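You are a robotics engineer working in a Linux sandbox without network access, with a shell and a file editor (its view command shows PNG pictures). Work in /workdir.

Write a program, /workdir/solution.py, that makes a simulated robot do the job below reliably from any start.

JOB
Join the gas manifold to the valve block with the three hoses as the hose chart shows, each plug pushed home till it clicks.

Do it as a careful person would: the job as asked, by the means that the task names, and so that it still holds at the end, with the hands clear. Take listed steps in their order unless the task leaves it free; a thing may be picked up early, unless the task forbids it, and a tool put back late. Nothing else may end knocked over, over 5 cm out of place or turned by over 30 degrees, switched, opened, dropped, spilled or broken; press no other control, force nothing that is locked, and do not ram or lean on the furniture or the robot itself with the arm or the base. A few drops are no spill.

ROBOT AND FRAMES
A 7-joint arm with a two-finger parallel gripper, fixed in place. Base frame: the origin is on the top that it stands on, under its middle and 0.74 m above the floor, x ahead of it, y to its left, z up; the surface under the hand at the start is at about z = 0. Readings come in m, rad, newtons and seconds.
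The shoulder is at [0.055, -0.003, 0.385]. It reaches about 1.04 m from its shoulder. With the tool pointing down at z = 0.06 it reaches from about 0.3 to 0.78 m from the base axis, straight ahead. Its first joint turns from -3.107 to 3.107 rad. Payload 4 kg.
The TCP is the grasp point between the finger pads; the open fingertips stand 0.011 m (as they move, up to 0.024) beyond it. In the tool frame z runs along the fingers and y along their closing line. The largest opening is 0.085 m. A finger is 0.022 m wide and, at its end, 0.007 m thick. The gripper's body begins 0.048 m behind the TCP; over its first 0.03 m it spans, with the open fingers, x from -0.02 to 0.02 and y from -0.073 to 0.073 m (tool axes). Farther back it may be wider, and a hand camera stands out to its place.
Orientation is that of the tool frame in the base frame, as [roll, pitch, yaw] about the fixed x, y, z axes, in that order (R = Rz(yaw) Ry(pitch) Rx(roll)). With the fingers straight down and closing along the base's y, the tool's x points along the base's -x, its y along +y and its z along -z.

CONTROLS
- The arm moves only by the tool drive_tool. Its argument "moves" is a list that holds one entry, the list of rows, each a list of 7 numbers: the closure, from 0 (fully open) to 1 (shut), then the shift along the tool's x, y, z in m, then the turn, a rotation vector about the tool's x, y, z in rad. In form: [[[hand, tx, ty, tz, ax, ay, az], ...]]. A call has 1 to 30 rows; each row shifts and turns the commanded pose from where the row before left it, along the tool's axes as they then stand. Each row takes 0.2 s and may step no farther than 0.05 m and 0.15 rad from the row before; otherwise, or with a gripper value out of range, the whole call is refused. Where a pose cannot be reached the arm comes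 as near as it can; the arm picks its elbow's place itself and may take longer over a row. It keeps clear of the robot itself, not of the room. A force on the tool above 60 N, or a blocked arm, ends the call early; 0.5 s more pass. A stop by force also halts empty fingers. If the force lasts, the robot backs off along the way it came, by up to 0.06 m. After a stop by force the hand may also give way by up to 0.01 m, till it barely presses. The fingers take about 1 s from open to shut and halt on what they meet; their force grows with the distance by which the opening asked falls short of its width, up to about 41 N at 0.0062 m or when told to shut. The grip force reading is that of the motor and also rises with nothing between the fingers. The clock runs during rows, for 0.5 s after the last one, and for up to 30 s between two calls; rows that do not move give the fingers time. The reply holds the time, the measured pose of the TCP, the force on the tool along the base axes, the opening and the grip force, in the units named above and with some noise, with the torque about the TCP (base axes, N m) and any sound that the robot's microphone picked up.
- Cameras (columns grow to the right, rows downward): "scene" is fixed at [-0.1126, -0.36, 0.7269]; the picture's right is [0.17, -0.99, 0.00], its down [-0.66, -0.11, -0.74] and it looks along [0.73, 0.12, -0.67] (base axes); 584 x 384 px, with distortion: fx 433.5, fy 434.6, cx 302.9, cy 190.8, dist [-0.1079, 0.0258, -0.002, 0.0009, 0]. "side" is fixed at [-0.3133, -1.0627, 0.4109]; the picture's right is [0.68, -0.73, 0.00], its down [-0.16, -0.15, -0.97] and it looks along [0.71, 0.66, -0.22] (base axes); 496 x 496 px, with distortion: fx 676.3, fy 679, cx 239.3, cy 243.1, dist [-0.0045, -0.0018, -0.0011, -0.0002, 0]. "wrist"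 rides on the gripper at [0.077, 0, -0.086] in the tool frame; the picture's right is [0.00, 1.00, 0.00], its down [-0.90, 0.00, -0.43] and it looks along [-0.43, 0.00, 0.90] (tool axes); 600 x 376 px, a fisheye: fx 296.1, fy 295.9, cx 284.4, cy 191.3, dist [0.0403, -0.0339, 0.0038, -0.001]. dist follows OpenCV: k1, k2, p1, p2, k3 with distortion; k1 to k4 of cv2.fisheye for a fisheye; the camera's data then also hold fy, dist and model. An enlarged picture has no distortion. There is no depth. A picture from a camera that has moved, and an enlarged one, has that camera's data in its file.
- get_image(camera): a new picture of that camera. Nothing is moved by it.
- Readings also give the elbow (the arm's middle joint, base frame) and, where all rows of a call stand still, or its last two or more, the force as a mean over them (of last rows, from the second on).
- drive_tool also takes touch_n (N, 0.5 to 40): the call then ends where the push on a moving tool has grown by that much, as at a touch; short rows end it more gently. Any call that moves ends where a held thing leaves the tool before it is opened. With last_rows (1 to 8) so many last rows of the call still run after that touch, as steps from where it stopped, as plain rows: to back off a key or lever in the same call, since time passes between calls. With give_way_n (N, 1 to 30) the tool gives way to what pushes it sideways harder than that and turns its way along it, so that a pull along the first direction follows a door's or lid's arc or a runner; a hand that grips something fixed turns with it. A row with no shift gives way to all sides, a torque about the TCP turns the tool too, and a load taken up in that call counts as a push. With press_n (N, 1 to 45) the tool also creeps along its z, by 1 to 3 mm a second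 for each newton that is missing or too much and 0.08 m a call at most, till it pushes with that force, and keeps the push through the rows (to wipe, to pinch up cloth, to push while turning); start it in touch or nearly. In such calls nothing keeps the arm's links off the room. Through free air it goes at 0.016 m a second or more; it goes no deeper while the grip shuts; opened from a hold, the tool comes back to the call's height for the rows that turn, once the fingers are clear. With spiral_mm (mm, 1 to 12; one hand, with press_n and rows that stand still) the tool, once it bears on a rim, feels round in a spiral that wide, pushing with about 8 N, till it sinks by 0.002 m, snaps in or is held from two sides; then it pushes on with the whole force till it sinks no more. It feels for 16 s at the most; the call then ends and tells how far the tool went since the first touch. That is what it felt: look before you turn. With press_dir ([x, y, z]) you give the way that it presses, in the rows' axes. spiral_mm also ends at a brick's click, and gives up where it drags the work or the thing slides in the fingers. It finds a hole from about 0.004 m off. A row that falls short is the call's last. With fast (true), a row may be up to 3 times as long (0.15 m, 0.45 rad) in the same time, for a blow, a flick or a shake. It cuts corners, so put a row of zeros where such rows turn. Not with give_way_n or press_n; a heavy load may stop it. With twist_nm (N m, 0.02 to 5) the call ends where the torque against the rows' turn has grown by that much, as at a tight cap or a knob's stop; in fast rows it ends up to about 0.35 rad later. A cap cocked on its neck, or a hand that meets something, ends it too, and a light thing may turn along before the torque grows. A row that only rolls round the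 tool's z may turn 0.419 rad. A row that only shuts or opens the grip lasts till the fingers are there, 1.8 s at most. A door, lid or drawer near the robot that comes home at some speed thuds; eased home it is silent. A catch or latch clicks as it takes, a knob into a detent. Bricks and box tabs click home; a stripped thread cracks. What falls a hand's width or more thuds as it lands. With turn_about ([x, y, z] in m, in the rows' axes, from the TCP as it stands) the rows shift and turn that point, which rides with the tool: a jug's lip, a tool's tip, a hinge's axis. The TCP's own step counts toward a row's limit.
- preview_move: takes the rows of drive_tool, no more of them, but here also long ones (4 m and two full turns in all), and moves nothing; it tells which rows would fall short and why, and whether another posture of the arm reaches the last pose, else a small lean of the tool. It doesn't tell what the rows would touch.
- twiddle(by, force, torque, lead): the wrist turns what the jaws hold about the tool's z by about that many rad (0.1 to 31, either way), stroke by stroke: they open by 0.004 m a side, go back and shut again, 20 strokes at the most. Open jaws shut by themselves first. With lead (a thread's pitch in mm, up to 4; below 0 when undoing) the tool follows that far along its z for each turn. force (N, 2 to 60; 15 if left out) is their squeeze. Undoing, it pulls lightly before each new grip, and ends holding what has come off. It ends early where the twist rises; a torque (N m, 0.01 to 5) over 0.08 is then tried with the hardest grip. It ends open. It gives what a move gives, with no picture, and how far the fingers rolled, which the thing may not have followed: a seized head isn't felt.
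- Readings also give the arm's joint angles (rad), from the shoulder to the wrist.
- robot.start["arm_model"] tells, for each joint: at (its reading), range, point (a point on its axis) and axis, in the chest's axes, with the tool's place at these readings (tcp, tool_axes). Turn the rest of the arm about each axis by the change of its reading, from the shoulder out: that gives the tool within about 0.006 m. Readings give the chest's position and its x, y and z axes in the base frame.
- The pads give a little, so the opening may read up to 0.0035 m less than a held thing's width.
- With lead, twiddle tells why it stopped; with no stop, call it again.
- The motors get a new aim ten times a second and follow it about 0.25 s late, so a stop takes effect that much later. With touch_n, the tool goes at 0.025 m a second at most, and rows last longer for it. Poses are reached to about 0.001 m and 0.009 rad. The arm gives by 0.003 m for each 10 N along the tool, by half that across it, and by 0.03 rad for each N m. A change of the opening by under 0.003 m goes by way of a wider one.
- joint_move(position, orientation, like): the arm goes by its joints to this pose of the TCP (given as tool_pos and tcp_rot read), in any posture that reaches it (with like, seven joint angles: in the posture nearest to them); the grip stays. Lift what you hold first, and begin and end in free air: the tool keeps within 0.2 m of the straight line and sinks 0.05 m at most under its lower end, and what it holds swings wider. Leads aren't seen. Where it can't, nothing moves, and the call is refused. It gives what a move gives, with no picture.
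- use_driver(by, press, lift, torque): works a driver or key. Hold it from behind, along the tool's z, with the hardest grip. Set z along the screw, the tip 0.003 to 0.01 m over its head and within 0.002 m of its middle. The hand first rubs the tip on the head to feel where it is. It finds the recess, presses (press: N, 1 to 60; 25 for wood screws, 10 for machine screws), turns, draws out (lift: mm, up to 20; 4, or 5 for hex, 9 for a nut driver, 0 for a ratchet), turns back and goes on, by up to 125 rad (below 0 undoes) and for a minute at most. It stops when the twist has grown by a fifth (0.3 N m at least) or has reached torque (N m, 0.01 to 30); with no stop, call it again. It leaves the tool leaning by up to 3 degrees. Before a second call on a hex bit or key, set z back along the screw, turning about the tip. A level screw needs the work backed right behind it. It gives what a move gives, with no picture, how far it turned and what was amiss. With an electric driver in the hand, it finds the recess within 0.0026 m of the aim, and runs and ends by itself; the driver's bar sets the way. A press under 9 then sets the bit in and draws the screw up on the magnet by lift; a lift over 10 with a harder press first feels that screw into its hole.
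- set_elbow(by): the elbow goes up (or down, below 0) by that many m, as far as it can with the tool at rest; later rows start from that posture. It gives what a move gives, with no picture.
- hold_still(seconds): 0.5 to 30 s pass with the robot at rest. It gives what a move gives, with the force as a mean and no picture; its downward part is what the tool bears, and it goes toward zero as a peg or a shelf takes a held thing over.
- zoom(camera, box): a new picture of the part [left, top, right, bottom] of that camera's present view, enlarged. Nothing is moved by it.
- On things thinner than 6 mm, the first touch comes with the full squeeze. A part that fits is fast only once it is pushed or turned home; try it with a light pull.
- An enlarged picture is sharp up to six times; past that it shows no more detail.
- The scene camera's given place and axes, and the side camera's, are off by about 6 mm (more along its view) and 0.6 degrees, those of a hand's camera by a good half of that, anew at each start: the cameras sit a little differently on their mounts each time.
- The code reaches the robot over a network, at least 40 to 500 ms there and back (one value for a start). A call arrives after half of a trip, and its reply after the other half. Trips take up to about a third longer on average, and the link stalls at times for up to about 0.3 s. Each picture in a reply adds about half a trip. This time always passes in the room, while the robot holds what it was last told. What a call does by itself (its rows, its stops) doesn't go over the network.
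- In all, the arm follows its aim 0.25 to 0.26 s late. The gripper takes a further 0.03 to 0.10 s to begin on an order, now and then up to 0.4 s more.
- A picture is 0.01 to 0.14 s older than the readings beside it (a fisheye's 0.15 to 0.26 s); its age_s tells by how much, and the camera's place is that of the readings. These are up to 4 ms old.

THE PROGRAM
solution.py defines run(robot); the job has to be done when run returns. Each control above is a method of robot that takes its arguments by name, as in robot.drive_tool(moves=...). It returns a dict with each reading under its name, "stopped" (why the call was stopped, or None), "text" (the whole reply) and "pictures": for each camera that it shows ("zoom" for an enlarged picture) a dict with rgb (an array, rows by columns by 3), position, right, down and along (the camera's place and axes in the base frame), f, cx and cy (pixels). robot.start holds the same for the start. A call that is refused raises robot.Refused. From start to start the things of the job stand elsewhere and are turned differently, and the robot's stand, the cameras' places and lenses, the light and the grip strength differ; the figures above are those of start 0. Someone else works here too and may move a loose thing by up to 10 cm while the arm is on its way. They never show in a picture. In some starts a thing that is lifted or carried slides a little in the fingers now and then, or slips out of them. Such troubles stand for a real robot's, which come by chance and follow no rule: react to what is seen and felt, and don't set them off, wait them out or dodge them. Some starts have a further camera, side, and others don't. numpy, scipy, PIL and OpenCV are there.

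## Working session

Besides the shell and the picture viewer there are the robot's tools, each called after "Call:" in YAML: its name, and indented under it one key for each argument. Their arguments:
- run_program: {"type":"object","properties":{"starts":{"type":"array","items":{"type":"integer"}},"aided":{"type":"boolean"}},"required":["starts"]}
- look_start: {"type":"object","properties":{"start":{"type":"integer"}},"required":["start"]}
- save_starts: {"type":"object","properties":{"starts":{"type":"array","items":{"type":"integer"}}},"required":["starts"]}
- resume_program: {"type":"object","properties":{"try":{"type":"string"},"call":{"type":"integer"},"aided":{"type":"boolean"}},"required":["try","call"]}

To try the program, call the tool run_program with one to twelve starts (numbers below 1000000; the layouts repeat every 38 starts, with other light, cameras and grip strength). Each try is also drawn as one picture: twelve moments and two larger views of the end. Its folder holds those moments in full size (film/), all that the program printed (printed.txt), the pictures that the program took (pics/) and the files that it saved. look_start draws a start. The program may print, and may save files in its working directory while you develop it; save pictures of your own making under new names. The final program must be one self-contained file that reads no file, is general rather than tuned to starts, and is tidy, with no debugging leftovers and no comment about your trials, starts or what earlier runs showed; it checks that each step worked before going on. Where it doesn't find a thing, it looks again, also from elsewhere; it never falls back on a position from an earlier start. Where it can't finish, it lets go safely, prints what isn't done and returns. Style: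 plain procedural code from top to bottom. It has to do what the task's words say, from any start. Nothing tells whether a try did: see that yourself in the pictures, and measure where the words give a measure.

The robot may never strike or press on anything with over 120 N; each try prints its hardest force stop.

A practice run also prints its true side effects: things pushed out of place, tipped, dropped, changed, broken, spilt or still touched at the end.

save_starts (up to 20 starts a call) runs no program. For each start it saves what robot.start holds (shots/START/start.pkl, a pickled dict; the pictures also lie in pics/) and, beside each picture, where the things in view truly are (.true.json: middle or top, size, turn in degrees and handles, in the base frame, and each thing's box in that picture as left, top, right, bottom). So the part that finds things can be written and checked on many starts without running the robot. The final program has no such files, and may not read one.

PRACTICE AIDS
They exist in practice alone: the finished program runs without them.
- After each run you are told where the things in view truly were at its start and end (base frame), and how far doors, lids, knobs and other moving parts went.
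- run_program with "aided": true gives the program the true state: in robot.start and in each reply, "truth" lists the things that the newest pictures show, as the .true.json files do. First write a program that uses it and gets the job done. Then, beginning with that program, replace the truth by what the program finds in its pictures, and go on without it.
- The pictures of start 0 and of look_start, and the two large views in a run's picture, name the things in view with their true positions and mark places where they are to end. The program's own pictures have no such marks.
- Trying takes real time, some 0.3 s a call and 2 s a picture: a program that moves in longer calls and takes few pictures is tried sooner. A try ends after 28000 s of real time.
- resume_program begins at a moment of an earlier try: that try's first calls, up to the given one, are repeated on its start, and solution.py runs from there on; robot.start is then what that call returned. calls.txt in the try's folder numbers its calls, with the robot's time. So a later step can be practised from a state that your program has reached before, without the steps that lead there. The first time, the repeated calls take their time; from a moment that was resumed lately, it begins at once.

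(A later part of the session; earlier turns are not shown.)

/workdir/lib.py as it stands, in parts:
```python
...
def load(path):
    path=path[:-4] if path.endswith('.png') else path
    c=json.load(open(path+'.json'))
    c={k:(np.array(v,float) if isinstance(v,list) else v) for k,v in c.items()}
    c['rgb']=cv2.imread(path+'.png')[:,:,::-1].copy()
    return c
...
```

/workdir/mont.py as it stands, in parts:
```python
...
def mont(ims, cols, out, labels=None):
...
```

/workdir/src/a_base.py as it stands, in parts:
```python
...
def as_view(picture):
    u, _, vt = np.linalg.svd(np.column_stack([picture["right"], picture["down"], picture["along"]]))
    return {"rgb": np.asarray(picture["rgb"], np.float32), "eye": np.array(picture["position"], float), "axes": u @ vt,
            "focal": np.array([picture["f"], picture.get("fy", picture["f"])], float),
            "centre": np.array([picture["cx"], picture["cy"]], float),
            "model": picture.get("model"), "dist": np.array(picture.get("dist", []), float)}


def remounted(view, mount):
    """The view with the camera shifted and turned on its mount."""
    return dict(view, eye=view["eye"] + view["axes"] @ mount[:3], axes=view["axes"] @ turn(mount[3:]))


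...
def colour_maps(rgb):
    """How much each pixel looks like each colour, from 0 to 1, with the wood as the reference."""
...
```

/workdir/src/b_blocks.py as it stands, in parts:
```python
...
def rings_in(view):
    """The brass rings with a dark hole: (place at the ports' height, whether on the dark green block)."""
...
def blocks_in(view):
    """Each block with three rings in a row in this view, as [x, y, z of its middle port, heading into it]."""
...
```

View /workdir/v/a.png

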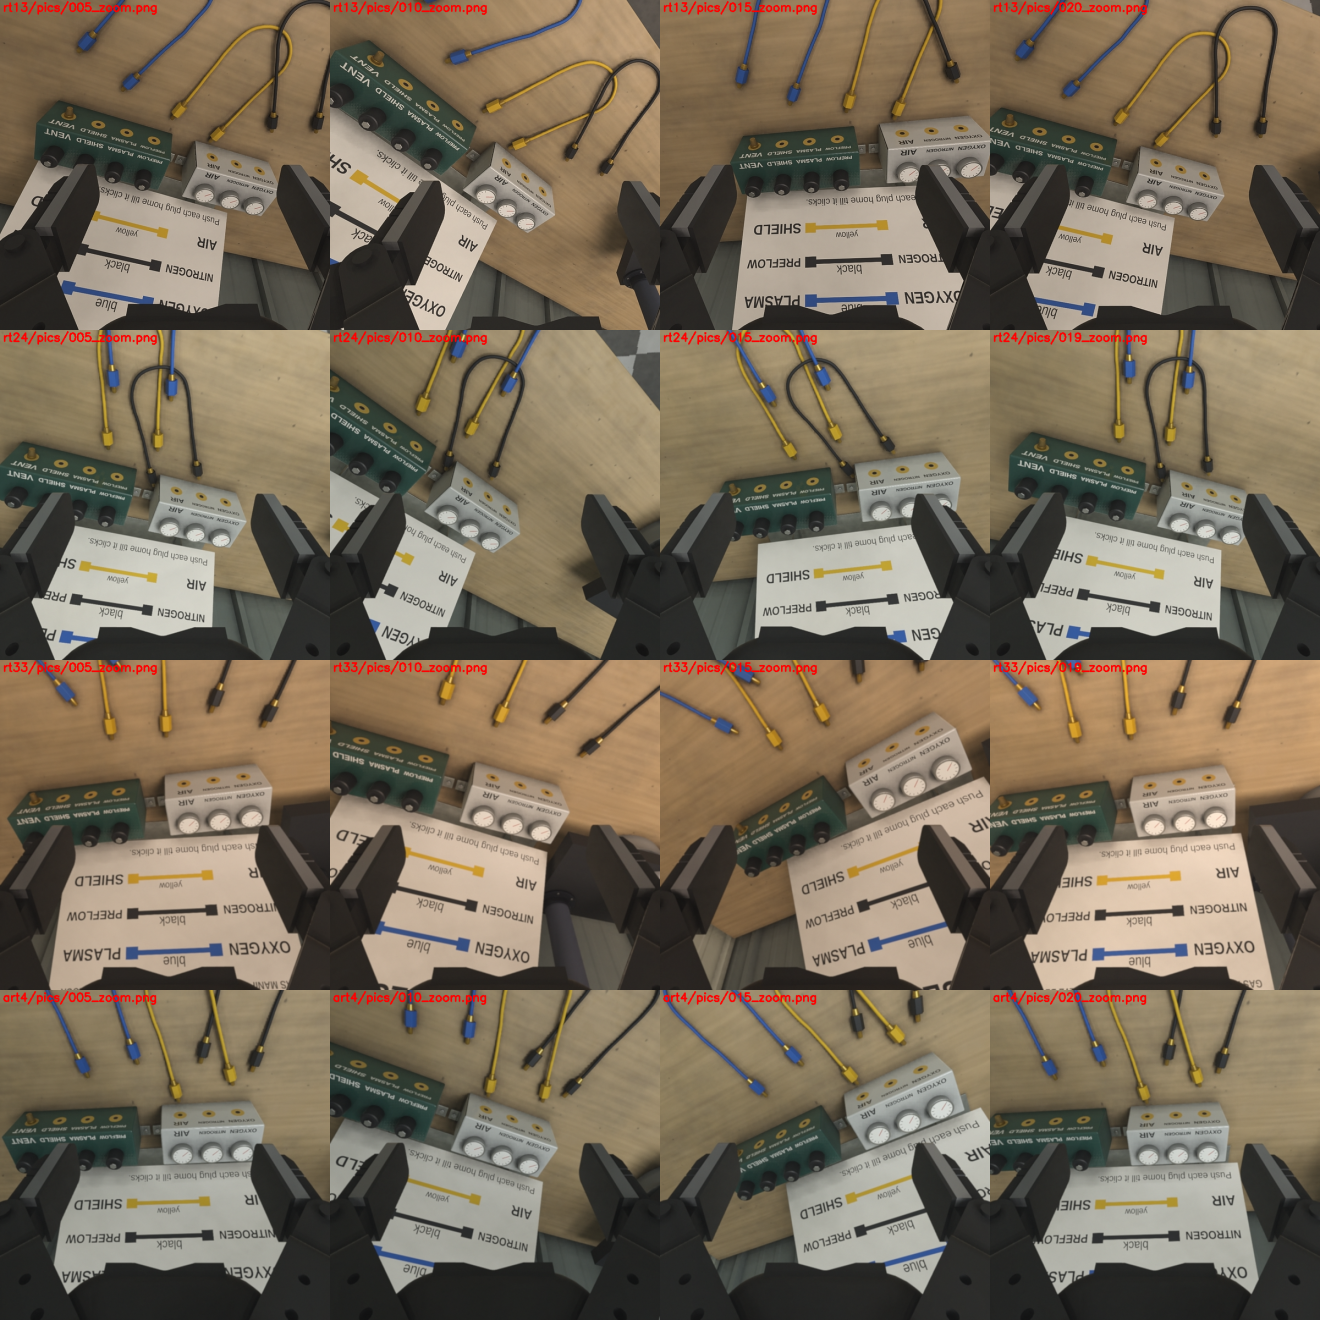

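```bash
cd /workdir && ls && ls runs && cat src/a_base.py
```

```text
he0.npy
lib.py
m1.py
m2.py
m3.py
mont.py
mot.py
pics
runs
shots
solution.py
src
start0
t1.py
t2.py
v
003_start0
004_start0
005_start0
006_start0
007_start0
008_start13
008_start24
008_start33
008_start4
"""Join the gas manifold to the valve block with the three hoses, as the hose chart shows.

Lengths are in m and angles in rad. A heading is a direction on the bench top; a plug's is the
way its nose points. A plug's pose is [x, y, z, heading, pitch, roll] of its hexagonal body.
"""
import itertools

import cv2
import numpy as np
from scipy.optimize import least_squares
from scipy.spatial.transform import Rotation

# The hose chart, and the ports of each block from left to right.
CHART = {"yellow": ("AIR", "SHIELD"), "black": ("NITROGEN", "PREFLOW"), "blue": ("OXYGEN", "PLASMA")}
PORTS = {"manifold": ("OXYGEN", "NITROGEN", "AIR"), "valve block": ("PREFLOW", "PLASMA", "SHIELD")}

# The blocks.
PORT_PITCH = 0.055
PORT_HEIGHT = 0.045
RING_RADIUS = 0.012
BLOCK_HEIGHT = 0.09
KNOB_HEIGHT = 0.12

# The plugs and hoses.
BODY_HALF = 0.013
BODY_RADIUS = 0.0104
NOSE_RADIUS = 0.004
NOSE_END = 0.027
FERRULE_END = -0.023
HOSE_RADIUS = 0.003
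RESTING_HEIGHT = 0.009

# The robot.
OPENING = 0.085
FINGERTIP = 0.0235
WRIST_TO_TCP = 0.309
REACH = (0.26, 0.72)
TWIST_LIMIT = 2.85
CAMERA = np.array([0.077, 0.0, -0.086])
CAMERA_DIP = np.radians(64.5)
TRAVEL_HEIGHT = 0.15
UP = np.array([0.0, 0.0, 1.0])


# ---------------------------------------------------------------- geometry

def wrap(angle):
    return (angle + np.pi) % (2 * np.pi) - np.pi


def ahead(heading):
    return np.array([np.cos(heading), np.sin(heading), 0.0])


def left_of(heading):
    return ahead(heading + np.pi / 2)


def turn(vector):
    return Rotation.from_rotvec(vector).as_matrix()


def tool_frame(heading, lean=0.0, roll=0.0):
    """Fingers down, camera behind; lean swings the fingertips forward and roll swings them left."""
    return Rotation.from_euler("yxz", [-lean, roll, heading]).as_matrix() @ np.diag([-1.0, 1.0, -1.0])


def heading_of(frame):
    return np.arctan2(-frame[0, 1], frame[1, 1])


def grid(*ranges):
    return np.array(list(itertools.product(*ranges)), float)


# ---------------------------------------------------------------- moving the arm

def take(arm, reply):
    """Keep the newest readings, and what was heard."""
    arm["now"] = reply
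    arm["place"] = np.array(reply["tool_pos"], float)
    arm["frame"] = Rotation.from_euler("xyz", reply["tcp_rot"]).as_matrix()
    arm["heard"] += " " + str(reply.get("heard", ""))
    return reply


def drive(arm, steps, **options):
    """Run steps of six numbers with the present grip, till they end or one is stopped."""
    rows = [[arm["grip"]] + [float(value) for value in step] for step in steps]
    for first in range(0, len(rows), 30):
        reply = take(arm, arm["robot"].drive_tool(moves=[rows[first:first + 30]], **options))
        if reply["stopped"]:
            return False
    return True


def bearing(arm, place):
    return np.arctan2(place[1] - arm["shoulder"][1], place[0] - arm["shoulder"][0])


def twist(arm, place, heading):
    """How far the last joint has to turn for this heading."""
    return wrap(heading + np.pi - bearing(arm, place))


def within_twist(arm, place, heading):
    needed = twist(arm, place, heading)
    return heading + np.clip(needed, -TWIST_LIMIT, TWIST_LIMIT) - needed


def stretch(arm, place, frame):
    """The distance from the shoulder to the wrist."""
    return np.linalg.norm(place - WRIST_TO_TCP * frame[:, 2] - arm["shoulder"])


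def within_reach(arm, place, frame):
    """The nearest place at the same height that the arm reaches."""
    outward = ahead(bearing(arm, place))
    for _ in range(40):
        distance = stretch(arm, place, frame)
        place = place + outward * (np.clip(distance, *REACH) - distance)
    return place


def steps_between(arm, start, goal, pace):
    """Steps along a straight line, turning the way round that the last joint allows."""
    (place, frame), (goal_place, goal_frame) = start, goal
    swing = (twist(arm, goal_place, heading_of(goal_frame)) - twist(arm, place, heading_of(frame))
             + wrap(bearing(arm, goal_place) - bearing(arm, place)))
    tilt = Rotation.from_matrix(frame.T @ turn(-swing * UP) @ goal_frame).as_rotvec()
    count = 1 + int(max(np.linalg.norm(goal_place - place) / pace, (abs(swing) + np.linalg.norm(tilt)) / 0.14))
    frames = [turn(share * swing * UP) @ frame @ turn(share * tilt) for share in np.linspace(0, 1, count + 1)]
    return [np.r_[this.T @ (goal_place - place) / count, Rotation.from_matrix(this.T @ following).as_rotvec()]
            for this, following in zip(frames, frames[1:])]


def move(arm, *poses, pace=0.04, **options):
    """Go through these poses (place, frame) and come to rest; False if something stopped it."""
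    steps, start = [], (arm["place"], arm["frame"])
    for pose in poses:
        steps += steps_between(arm, start, pose, pace) + [np.zeros(6)]
        start = pose
    return drive(arm, steps, **options)


def trim(arm, place, frame, tolerance=0.0008):
    """Take up what a move has left over."""
    for _ in range(3):
        if np.linalg.norm(place - arm["place"]) < tolerance or not move(arm, (place, frame), pace=0.01):
            break
    return np.linalg.norm(place - arm["place"])


def travel(arm, place, frame):
    """Go to a pose by way of a height that clears the blocks."""
    height = max(TRAVEL_HEIGHT, min(place[2], arm["place"][2]))
    poses = [(place, frame)]
    if place[2] < height - 0.005:
        poses.insert(0, (within_reach(arm, np.r_[place[:2], height], frame), frame))
    if arm["place"][2] < height - 0.005:
        poses.insert(0, (within_reach(arm, np.r_[arm["place"][:2], height], arm["frame"]), arm["frame"]))
    return move(arm, *poses)


def set_opening(arm, width):
    """The opening that the next rows ask for."""
    arm["grip"] = float(np.clip(1 - width / OPENING, 0, 1))


def work_fingers(arm, width):
    set_opening(arm, width)
    drive(arm, [np.zeros(6)])
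    return arm["now"]["finger_gap"]


# ---------------------------------------------------------------- cameras

def as_view(picture):
    u, _, vt = np.linalg.svd(np.column_stack([picture["right"], picture["down"], picture["along"]]))
    return {"rgb": np.asarray(picture["rgb"], np.float32), "eye": np.array(picture["position"], float), "axes": u @ vt,
            "focal": np.array([picture["f"], picture.get("fy", picture["f"])], float),
            "centre": np.array([picture["cx"], picture["cy"]], float),
            "model": picture.get("model"), "dist": np.array(picture.get("dist", []), float)}


def remounted(view, mount):
    """The view with the camera shifted and turned on its mount."""
    return dict(view, eye=view["eye"] + view["axes"] @ mount[:3], axes=view["axes"] @ turn(mount[3:]))


def project(view, points):
    """Pixels of points; the hand camera is a fisheye, and its enlarged pictures have no distortion."""
    seen = (np.asarray(points) - view["eye"]) @ view["axes"]
    if view["model"] != "fisheye":
        return seen[..., :2] / np.maximum(seen[..., 2:], 1e-3) * view["focal"] + view["centre"]
    across = np.hypot(seen[..., :1], seen[..., 1:2]) + 1e-12
    angle = np.minimum(np.arctan2(across, seen[..., 2:]), 1.4)
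    bent = angle * np.polyval(np.r_[view["dist"][::-1], 1.0], angle ** 2)
    return seen[..., :2] / across * bent * view["focal"] + view["centre"]


def at_height(view, pixel, height):
    """The point at this height that a pixel shows."""
    flat = ((np.asarray(pixel, float) - view["centre"]) / view["focal"]).reshape(1, 1, 2)
    if view["model"] == "fisheye":
        flat = cv2.fisheye.undistortPoints(flat, np.eye(3), view["dist"])
    elif view["dist"].size:
        flat = cv2.undistortPoints(flat, np.eye(3), view["dist"])
    ray = view["axes"] @ np.r_[flat.ravel(), 1.0]
    return view["eye"] + ray * (height - view["eye"][2]) / min(ray[2], -1e-3)


def sample(image, pixels):
    """The image between its pixels, and zero outside of it."""
    flat = np.asarray(pixels, np.float32).reshape(-1, 2)
    padded = np.resize(flat, (len(flat) // 1024 + 1, 1024, 2))
    values = cv2.remap(image, padded, None, cv2.INTER_LINEAR)
    return values.reshape((-1,) + image.shape[2:])[:len(flat)].reshape(np.shape(pixels)[:-1] + image.shape[2:])


def ramp(values, low, high):
    return np.clip((values - low) / (high - low), 0, 1).astype(np.float32)


def colour_maps(rgb):
    """How much each pixel looks like each colour, from 0 to 1, with the wood as the reference."""
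    red, green, blue = np.log(cv2.GaussianBlur(rgb, (0, 0), 0.7) + 8).transpose(2, 0, 1)
    light, cold, verdant = (red + green) / 2, blue - (red + green) / 2, green - red
    wood = (cold > -0.6) & (cold < -0.17) & (verdant > -0.3) & (verdant < 0) & (light > 4.3)
    usual = [np.median(part[wood]) for part in (light, cold, verdant)] if wood.mean() > 0.04 else [5.0, -0.34, -0.13]
    light, cold, verdant = light - usual[0], cold - usual[1], verdant - usual[2]
    gold = ramp(cold, -0.2, -0.5)
    return {"brass": gold, "yellow": gold,
            "blue": ramp(cold, 0.5, 0.8),
            "green": ramp(verdant, 0.22, 0.36) * ramp(verdant / 2 - cold, -0.3, -0.22),
            "black": ramp(light, -0.4, -0.7) * ramp(cold, 0.0, 0.16) * ramp(cold, 0.75, 0.55) * ramp(verdant, 0.4, 0.28)}


def look(arm, target=None, size=None):
    """The hand camera's whole view, or an enlarged one of about this size around a target."""
    if target is None:
        picture = arm["robot"].get_image(camera="wrist")["pictures"]["wrist"]
    else:
        lens = dict(arm["lens"], eye=arm["place"] + arm["frame"] @ CAMERA, axes=arm["frame"] @ arm["lens"]["axes"])
        lens = remounted(lens, arm["mount"])
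        extent = np.array(lens["rgb"].shape[1::-1])
        half = min(lens["focal"][0] * np.arctan2(size / 2, np.linalg.norm(target - lens["eye"])), extent.min() / 2)
        middle = np.clip(project(lens, target), half, extent - half)
        box = [int(round(edge)) for edge in np.r_[middle - half, middle + half]]
        picture = arm["robot"].zoom(camera="wrist", box=box)["pictures"]["zoom"]
    view = remounted(as_view(picture), arm["mount"])
    return dict(view, maps=colour_maps(view["rgb"]))


def viewpoint(arm, target, heading, dip, distance, lean=None):
    """The tool's pose for looking along a heading and down by dip at a target, as nearly as it can."""
    frame = tool_frame(within_twist(arm, target, heading), CAMERA_DIP - dip if lean is None else lean)
    eye = target - distance * (np.cos(dip) * ahead(heading) - np.sin(dip) * UP)
    return within_reach(arm, eye - frame @ CAMERA, frame), frame
```

```bash
cd /workdir && cat src/b_blocks.py && diff <(cat src/a_base.py src/b_blocks.py) solution.py; cat lib.py mont.py
```

```text
# ---------------------------------------------------------------- finding the ports

def green_places(arm, pictures):
    """Where the pictures show something green of the valve block's size, the likeliest first."""
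    found = []
    for picture in pictures.values():
        view = as_view(picture)
        mask = cv2.morphologyEx(np.uint8(colour_maps(view["rgb"])["green"] > 0.5), cv2.MORPH_OPEN, np.ones((3, 3)))
        mask = cv2.morphologyEx(mask, cv2.MORPH_CLOSE, np.ones((7, 7)))
        _, _, stats, middles = cv2.connectedComponentsWithStats(mask)
        for pixels, middle in zip(stats[1:, cv2.CC_STAT_AREA], middles[1:]):
            place = at_height(view, middle, 0.7 * BLOCK_HEIGHT)
            area = pixels * np.sum((place - view["eye"]) ** 2) / view["focal"].prod()
            if 0.002 < area < 0.05 and 0.3 < np.linalg.norm(place[:2]) < 0.95:
                found.append((area, place))
    return [place for _, place in sorted(found, key=lambda entry: -entry[0])]


def rings_in(view):
    """The brass rings with a dark hole: (place at the ports' height, whether on the dark green block)."""
    rings = []
    outlines, _ = cv2.findContours(np.uint8(view["maps"]["brass"] > 0.5), cv2.RETR_EXTERNAL, cv2.CHAIN_APPROX_NONE)
    for outline in outlines:
        if len(outline) < 16:
            continue
        middle, (short, long), _ = cv2.fitEllipse(outline)
        place = at_height(view, middle, PORT_HEIGHT)
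        width = long * np.linalg.norm(place - view["eye"]) / view["focal"][0]
        oval = cv2.contourArea(outline) > 0.85 * np.pi / 4 * short * long
        if oval and 1.4 < width / RING_RADIUS < 3.2 and sample(view["maps"]["brass"], [middle])[0] < 0.5:
            ring, around = (np.median(sample(view["rgb"], middle + scale * (outline[:, 0] - middle))[:, 0])
                            for scale in (0.75, 1.4))
            rings.append((place, around < 0.6 * ring))
    return rings


def blocks_in(view):
    """Each block with three rings in a row in this view, as [x, y, z of its middle port, heading into it]."""
    blocks, rings = {}, rings_in(view)
    for name in PORTS:
        places = [place for place, on_green in rings if on_green == (name == "valve block")]
        for left, middle, right in itertools.permutations(places, 3):
            heading = np.arctan2(right[0] - left[0], left[1] - right[1])
            if (abs(np.linalg.norm(right - left) - 2 * PORT_PITCH) < 0.012
                    and np.linalg.norm((left + right) / 2 - middle) < 0.005
                    and (middle - view["eye"]) @ ahead(heading) > 0):
                blocks[name] = np.r_[middle, heading]
    return blocks


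def search_for_blocks(arm, pictures):
    """Look at whatever is green from several sides; if that shows no ports, look all over the bench."""
    blocks = {}
    for side in (None, 0.0, 0.8, -0.8):
        if side is not None:
            place = arm["shoulder"] * [1, 1, 0] + 0.5 * ahead(side) + 0.42 * UP
            go_upright(arm, place, tool_frame(side + np.pi / 2))
            pictures = {camera: arm["robot"].get_image(camera=camera)["pictures"][camera] for camera in pictures}
        for place in green_places(arm, pictures)[:2]:
            outward = bearing(arm, place)
            for swing, back in ((0.0, 0.13), (0.45, 0.2), (-0.45, 0.06)):
                target = place - back * ahead(outward)
                go_upright(arm, *viewpoint(arm, target, outward + np.pi / 2 + swing, 0.9, 0.5, lean=0.1))
                blocks.update(blocks_in(look(arm, target, 0.56)))
                if len(blocks) == len(PORTS):
                    return blocks
    return None


def go_upright(arm, place, frame):
    """Go by the joints, high over the chart, into the posture with the elbow on top."""
    if arm["place"][2] < 0.41:
        move(arm, (np.r_[arm["place"][:2], 0.42], arm["frame"]))
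    above = np.r_[place[:2], max(place[2], 0.4)]
    posture = [bearing(arm, place), 0.4, 0.0, 1.4, 0.0, 1.3, twist(arm, place, heading_of(frame))]
    try:
        take(arm, arm["robot"].joint_move(position=above.tolist(), like=[float(angle) for angle in posture],
                                          orientation=Rotation.from_matrix(frame).as_euler("xyz").tolist()))
    except arm["robot"].Refused:
        move(arm, (above, frame))
    move(arm, (place, frame))


def ports_of(block):
    return block[:3] + np.outer([1, 0, -1], PORT_PITCH * left_of(block[3]))


def ring_pixel(view, place, heading):
    """The pixel of a ring's middle, from its outer edge as seen square on; None unless it is whole."""
    angles, radii = np.linspace(0, 2 * np.pi, 48, endpoint=False), np.linspace(0.008, 0.016, 41)
    spokes = np.outer(np.cos(angles), left_of(heading)) + np.outer(np.sin(angles), UP)
    colours = cv2.GaussianBlur(view["rgb"], (0, 0), 1.0)
    for _ in range(3):
        profiles = sample(colours, project(view, place + spokes[:, None] * radii[:, None]))
        inside, outside = np.median(profiles[:, :5], axis=1), np.median(profiles[:, -5:], axis=1)
        contrast = (inside - outside)[:, None]
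        share = np.sum((profiles - outside[:, None]) * contrast, axis=2) / (np.sum(contrast ** 2, axis=2) + 1e-6)
        edge = radii[0] + np.trapezoid(np.clip(share, 0, 1), radii, axis=1)
        terms = np.c_[np.cos(angles), np.sin(angles), np.ones(len(angles))]
        circle = np.linalg.lstsq(terms, edge, rcond=None)[0]
        place = place + circle[0] * left_of(heading) + circle[1] * UP
    whole = np.std(edge - terms @ circle) < 0.0004 and abs(circle[2] - RING_RADIUS) < 0.001
    return project(view, place) if whole else None


def measure_blocks(arm, blocks):
    """Measure both blocks from near by, and with them how the hand camera sits on its mount."""
    sightings = []
    for name, angles in (("valve block", ((0.2, 0.95), (-0.6, 0.6), (-0.2, 0.8), (0.0, 0.6))),
                         ("manifold", ((-0.5, 0.95), (0.6, 0.6), (0.2, 0.8), (0.0, 0.6)))):
        good_views = 0
        for swing, dip in angles:
            block = blocks[name]
            travel(arm, *viewpoint(arm, block[:3], block[3] + swing, dip, 0.17 + 0.055 / np.sin(dip) ** 2))
            drive(arm, [np.zeros(6)])
            view = look(arm, block[:3], 0.17)
            seen = blocks_in(view).get(name)
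            pixels = [] if seen is None else [ring_pixel(view, port, seen[3]) for port in ports_of(seen)]
            if pixels and all(pixel is not None for pixel in pixels):
                sightings.append((name, view, np.array(pixels)))
                good_views += 1
            if good_views == 2:
                break
        else:
            return None

    def misses(guess):
        placed = dict(zip(PORTS, guess[6:].reshape(2, 4)))
        pixels = [project(remounted(view, guess[:6]), ports_of(placed[name])) - seen for name, view, seen in sightings]
        heights = guess[[8, 12]] - PORT_HEIGHT
        return np.r_[np.ravel(pixels) / 0.4, guess[:3] / 0.004, guess[3:6] / 0.006, heights / 0.0003]

    fit = least_squares(misses, np.r_[np.zeros(6), blocks["manifold"], blocks["valve block"]], x_scale=0.001)
    print("cal", (fit.x[:3] * 1000).round(1), np.degrees(fit.x[3:6]).round(2), fit.x[6:].round(4).tolist(), np.sqrt(np.mean(fit.fun ** 2)).round(2))  #DBG
    if np.sqrt(np.mean(fit.fun ** 2)) > 5:
        return None
    arm["mount"] = fit.x[:6]
    return dict(zip(PORTS, fit.x[6:].reshape(2, 4)))


def wake(robot):
    """The arm's state, which every step reads and keeps up to date."""
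    start = robot.start
    arm = {"robot": robot, "grip": 0.0, "heard": "", "mount": np.zeros(6),
           "shoulder": np.array(start["chest position"]) + np.array(start["arm_model"]["point"][1])}
    take(arm, start)
    lens = as_view(start["pictures"]["wrist"])
    arm["lens"] = dict(lens, axes=arm["frame"].T @ lens["axes"])
    return arm


412a413,431
> import pickle
> def run(robot):
>     arm=wake(robot)
>     blocks=search_for_blocks(arm,robot.start['pictures'])
>     print('coarse',{k:v.round(4).tolist() for k,v in blocks.items()},arm['now']['time_s'],arm['now']['joint angles'])
>     blocks=measure_blocks(arm,blocks)
>     h=blocks['manifold'][3]; mid=(blocks['manifold'][:3]+blocks['valve block'][:3])/2; mid[2]=0
>     travel(arm,mid-0.13*ahead(h)+0.30*UP,tool_frame(h))
>     drive(arm,[np.zeros(6)])
>     views=[look(arm)]
>     T=[t for t in robot.get_image(camera='wrist')['truth'] if 'plug' in t['name']]
>     print(arm['now']['joint angles'],len(T))
>     for t in T[::2]:
>         hh=np.radians(t['yaw']+90); hh=h+wrap(2*(hh-h))/2
>         c=np.array(t['centre'])
>         travel(arm,*viewpoint(arm,c,hh,np.pi/2,0.23,lean=0.0)); drive(arm,[np.zeros(6)])
>         views.append(look(arm,c,0.14))
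>     for v in views: v.pop('maps'); v['rgb']=np.uint8(v['rgb'])
>     pickle.dump((blocks,arm['mount'],T,views),open('data.pkl','wb'))
import json, pickle, glob, os
import numpy as np, cv2
from scipy.spatial.transform import Rotation as Rot
def load(path):
    path=path[:-4] if path.endswith('.png') else path
    c=json.load(open(path+'.json'))
    c={k:(np.array(v,float) if isinstance(v,list) else v) for k,v in c.items()}
    c['rgb']=cv2.imread(path+'.png')[:,:,::-1].copy()
    return c
def axes(c):
    M=np.array([c['right'],c['down'],c['along']],float).T
    u,_,vt=np.linalg.svd(M); return u@vt
def project(c,P):
    q=(np.atleast_2d(P)-c['position'])@axes(c)
    x,y=q[:,0]/q[:,2],q[:,1]/q[:,2]
    d=c.get('dist'); m=c.get('model')
    if m=='fisheye':
        r=np.hypot(q[:,0],q[:,1])+1e-12; t=np.arctan2(r,q[:,2])
        td=t*(1+d[0]*t**2+d[1]*t**4+d[2]*t**6+d[3]*t**8); x,y=q[:,0]/r*td,q[:,1]/r*td
    elif m=='radial':
        r2=x*x+y*y; k=1+d[0]*r2+d[1]*r2**2+d[4]*r2**3
        x,y=x*k+2*d[2]*x*y+d[3]*(r2+2*x*x),y*k+d[2]*(r2+2*y*y)+2*d[3]*x*y
    return np.c_[c['f']*x+c['cx'],c.get('fy',c['f'])*y+c['cy']]
def rays(c,uv):
    uv=np.atleast_2d(np.array(uv,float))
    K=np.array([[c['f'],0,c['cx']],[0,c.get('fy',c['f']),c['cy']],[0,0,1]])
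    m=c.get('model')
    if m=='fisheye': n=cv2.fisheye.undistortPoints(uv[:,None],K,np.array(c['dist']))[:,0]
    elif m=='radial': n=cv2.undistortPoints(uv[:,None],K,np.array(c['dist']))[:,0]
    else: n=(uv-[c['cx'],c['cy']])/[K[0,0],K[1,1]]
    d=np.c_[n,np.ones(len(n))]@axes(c).T
    return d/np.linalg.norm(d,axis=1,keepdims=True)
def onplane(c,uv,z=0):
    d=rays(c,uv); return c['position']+d*((z-c['position'][2])/d[:,2])[:,None]
def tri(cs,uvs):
    A=np.zeros((3,3));b=np.zeros(3)
    for c,uv in zip(cs,uvs):
        d=rays(c,uv)[0]; M=np.eye(3)-np.outer(d,d); A+=M; b+=M@c['position']
    return np.linalg.solve(A,b)
import sys, cv2, numpy as np
def mont(ims, cols, out, labels=None):
    h=max(i.shape[0] for i in ims); w=max(i.shape[1] for i in ims)
    rows=(len(ims)+cols-1)//cols
    M=np.zeros((rows*h,cols*w,3),np.uint8)
    for k,i in enumerate(ims):
        i=i.copy()
        if labels: cv2.putText(i,str(labels[k]),(5,20),0,0.7,(0,0,255),2)
        M[k//cols*h:k//cols*h+i.shape[0],k%cols*w:k%cols*w+i.shape[1]]=i
    cv2.imwrite(out,M)
if __name__=='__main__':
    mont([cv2.imread(f) for f in sys.argv[3:]],int(sys.argv[2]),sys.argv[1],[f[-22:] for f in sys.argv[3:]])
```

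```bash
cd /workdir && ls runs/008_start4/pics | head -30 && cat runs/008_start4/pics/*zoom.json | head -30; cat runs/008_start4/printed.txt | tail -20
```

```text
000_scene.json
000_scene.png
000_side.json
000_side.png
000_wrist.json
000_wrist.png
005_zoom.json
005_zoom.png
010_zoom.json
010_zoom.png
015_zoom.json
015_zoom.png
020_zoom.json
020_zoom.png
025_zoom.json
025_zoom.png
030_zoom.json
030_zoom.png
035_scene.json
035_scene.png
036_wrist.json
036_wrist.png
037_side.json
037_side.png
040_zoom.json
040_zoom.png
045_zoom.json
045_zoom.png
050_zoom.json
050_zoom.png
{"position": [0.5578, -0.3442, 0.4544], "right": [-0.9984, 0.057, 0.0017], "down": [0.0495, 0.8529, 0.5196], "along": [0.0282, 0.5188, -0.8544], "f": 462.4, "cx": 302.1, "cy": 223.2, "age_s": 0.236}{"position": [0.6252, -0.3173, 0.4548], "right": [-0.9233, -0.384, -0.0012], "down": [-0.3294, 0.7903, 0.5167], "along": [-0.1975, 0.4775, -0.8562], "f": 462.4, "cx": 299.6, "cy": 222.2, "age_s": 0.237}{"position": [0.4954, -0.3101, 0.4556], "right": [-0.8771, 0.4802, 0.0032], "down": [0.4113, 0.7478, 0.5212], "along": [0.2479, 0.4585, -0.8534], "f": 464.4, "cx": 303.3, "cy": 221.8, "age_s": 0.215}{"position": [0.5111, -0.3454, 0.4562], "right": [-0.998, 0.0622, -0.0006], "down": [0.0529, 0.8533, 0.5188], "along": [0.0328, 0.5178, -0.8548], "f": 462.4, "cx": 302.1, "cy": 223.2, "age_s": 0.212}{"position": [0.5753, -0.3217, 0.4555], "right": [-0.9303, -0.3669, -0.0016], "down": [-0.3146, 0.7956, 0.5177], "along": [-0.1886, 0.4821, -0.8556], "f": 462.4, "cx": 299.6, "cy": 222.2, "age_s": 0.223}{"position": [0.447, -0.3105, 0.4554], "right": [-0.8664, 0.4993, -0.0001], "down": [0.4269, 0.7412, 0.518], "along": [0.2586, 0.4488, -0.8554], "f": 462.4, "cx": 299.6, "cy": 223.2, "age_s": 0.229}{"position": [0.5868, -0.3449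, 0.4563], "right": [-0.9987, 0.051, -0.0048], "down": [0.0411, 0.854, 0.5185], "along": [0.0305, 0.5176, -0.8551], "f": 464.4, "cx": 298.4, "cy": 221.9, "age_s": 0.222}{"position": [0.6503, -0.3208, 0.4545], "right": [-0.9239, -0.3824, -0.0054], "down": [-0.3288, 0.7868, 0.5224], "along": [-0.1955, 0.4844, -0.8527], "f": 464.4, "cx": 300.9, "cy": 222.0, "age_s": 0.221}{"position": [0.5211, -0.3108, 0.4554], "right": [-0.8737, 0.4866, 0.0037], "down": [0.4167, 0.7443, 0.5218], "along": [0.2512, 0.4575, -0.853], "f": 464.4, "cx": 303.3, "cy": 221.8, "age_s": 0.238}{"position": [0.56, -0.3443, 0.4541], "right": [-0.9985, 0.0553, 0.0009], "down": [0.0478, 0.8539, 0.5182], "along": [0.0279, 0.5174, -0.8553], "f": 464.4, "cx": 298.4, "cy": 222.9, "age_s": 0.237}{"position": [0.6243, -0.3154, 0.456], "right": [-0.9232, -0.3843, 0.0015], "down": [-0.3277, 0.7893, 0.5194], "along": [-0.2008, 0.4789, -0.8546], "f": 464.4, "cx": 303.3, "cy": 222.8, "age_s": 0.224}{"position": [0.4954, -0.3086, 0.4568], "right": [-0.8744, 0.4851, 0.0037], "down": [0.4176, 0.749, 0.5144], "along": [0.2467, 0.4514, -0.8575], "f": 464.4, "cx": 303.3, "cy": 221.8, "age_s": 0.21}{"position": [0.559, -0.3415, 0.4554], "right": [-0.9981, 0.0607, -0.0009], "down": [0.0515, 0.8539, 0.518], "along": [0.0322, 0.517, -0.8554], "f": 462.4, "cx": 297.1, "cy": 223.2, "age_s": 0.242}{"position": [0.6247, -0.3168, 0.456], "right": [-0.9242, -0.3818, 0.001], "down": [-0.3263, 0.7913, 0.517], "along": [-0.1982, 0.4776, -0.8559], "f": 464.4, "cx": 300.9, "cy": 222.0, "age_s": 0.233}{"position": [0.4947, -0.3096, 0.4545], "right": [-0.876, 0.4823, -0.0028], "down": [0.4101, 0.7479, 0.522], "along": [0.2539, 0.4562, -0.8529], "f": 462.4, "cx": 299.6, "cy": 222.2, "age_s": 0.215}{"position": [0.595, -0.3295, 0.4539], "right":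 [-0.9996, 0.0294, 0.0008], "down": [0.0255, 0.8544, 0.5189], "along": [0.0145, 0.5187, -0.8548], "f": 462.4, "cx": 302.1, "cy": 223.2, "age_s": 0.223}{"position": [0.6622, -0.3016, 0.4556], "right": [-0.9132, -0.4073, -0.0052], "down": [-0.3509, 0.7802, 0.5179], "along": [-0.2069, 0.4748, -0.8554], "f": 464.4, "cx": 295.9, "cy": 221.8, "age_s": 0.224}{"position": [0.5332, -0.297, 0.4559], "right": [-0.889, 0.4579, 0.0043], "down": [0.3944, 0.7608, 0.5154], "along": [0.2328, 0.4598, -0.8569], "f": 462.4, "cx": 302.1, "cy": 222.1, "age_s": 0.242}{"position": [0.5565, -0.3535, 0.4554], "right": [-0.9976, 0.0691, 0.002], "down": [0.06, 0.851, 0.5217], "along": [0.0343, 0.5206, -0.8531], "f": 464.4, "cx": 300.9, "cy": 222.0, "age_s": 0.228}{"position": [0.6229, -0.3263, 0.4561], "right": [-0.9279, -0.3726, -0.0064], "down": [-0.322, 0.7932, 0.5168], "along": [-0.1876, 0.4817, -0.856], "f": 464.4, "cx": 298.4, "cy": 221.9, "age_s": 0.242}{"position": [0.4953, -0.3164, 0.4558], "right": [-0.8666, 0.4991, -0.0048], "down": [0.4258, 0.7441, 0.5148], "along": [0.2605, 0.4441, -0.8573], "f": 462.4, "cx": 294.6, "cy": 222.0, "age_s": 0.217}{"position": [0.5567, -0.3445, 0.4545], "right": [-0.9986, 0.0521, -0.0021], "down": [0.0434, 0.8526, 0.5207], "along": [0.029, 0.5199, -0.8537], "f": 464.4, "cx": 300.9, "cy": 223.1, "age_s": 0.232}{"position": [0.6222, -0.318, 0.4562], "right": [-0.9233, -0.384, -0.0031], "down": [-0.3299, 0.7892, 0.5181], "along": [-0.1965, 0.4794, -0.8553], "f": 464.4, "cx": 300.9, "cy": 222.0, "age_s": 0.233}{"position": [0.4928, -0.3105, 0.4554], "right": [-0.8717, 0.4901, 0.0026], "down": [0.4192, 0.7426, 0.5224], "along": [0.2541, 0.4564, -0.8527], "f": 464.4, "cx": 298.4, "cy": 221.9, "age_s": 0.228}Traceback (most recent call last):
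  File "<frozen runpy>", line 203, in _run_module_as_main
  File "<frozen runpy>", line 88, in _run_code
  File "solution.py", line 417, in run
    print('coarse',{k:v.round(4).tolist() for k,v in blocks.items()},arm['now']['time_s'],arm['now']['joint angles'])
                                                     ^^^^^^^^^^^^
AttributeError: 'NoneType' object has no attribute 'items'
```

```bash
cd /workdir && cat > dev.py <<'EOF'
"""Offline access to the parts under src."""
import json, glob, pickle, os, sys
import numpy as np, cv2
from mont import mont
G={}
def build(parts=None):
    return "".join(open(f).read() for f in sorted(glob.glob('/workdir/src/[a-y]_*.py')))
exec(compile(build(),'solution_parts','exec'),globals())
def pic(path):
    path=path[:-4] if path.endswith('.png') else path
    c=json.load(open(path+'.json'))
    c['rgb']=cv2.imread(path+'.png')[:,:,::-1].copy()
    return c
def vw(path,mount=np.zeros(6)):
    v=remounted(as_view(pic(path)),mount); v['maps']=colour_maps(v['rgb']); return v
def bgr(v): return np.ascontiguousarray(np.uint8(np.clip(v['rgb'],0,255))[:,:,::-1])
EOF
cat > t3.py <<'EOF'
from dev import *
ims=[]
for s in (4,13,24,33):
    v=vw(f'runs/008_start{s}/pics/005_zoom')
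    print(s,[(p.round(3).tolist(),g) for p,g in rings_in(v)],blocks_in(v))
    ims+= [cv2.resize(bgr(v)[100:400],None,fx=1.5,fy=1.5), cv2.resize(cv2.cvtColor(np.uint8(v['maps']['brass']*255),cv2.COLOR_GRAY2BGR)[100:400],None,fx=1.5,fy=1.5)]
mont(ims,2,'v/a.png')
EOF
python3 t3.py
```

```text
4 [] {}
13 [] {}
24 [] {}
33 [] {}
```

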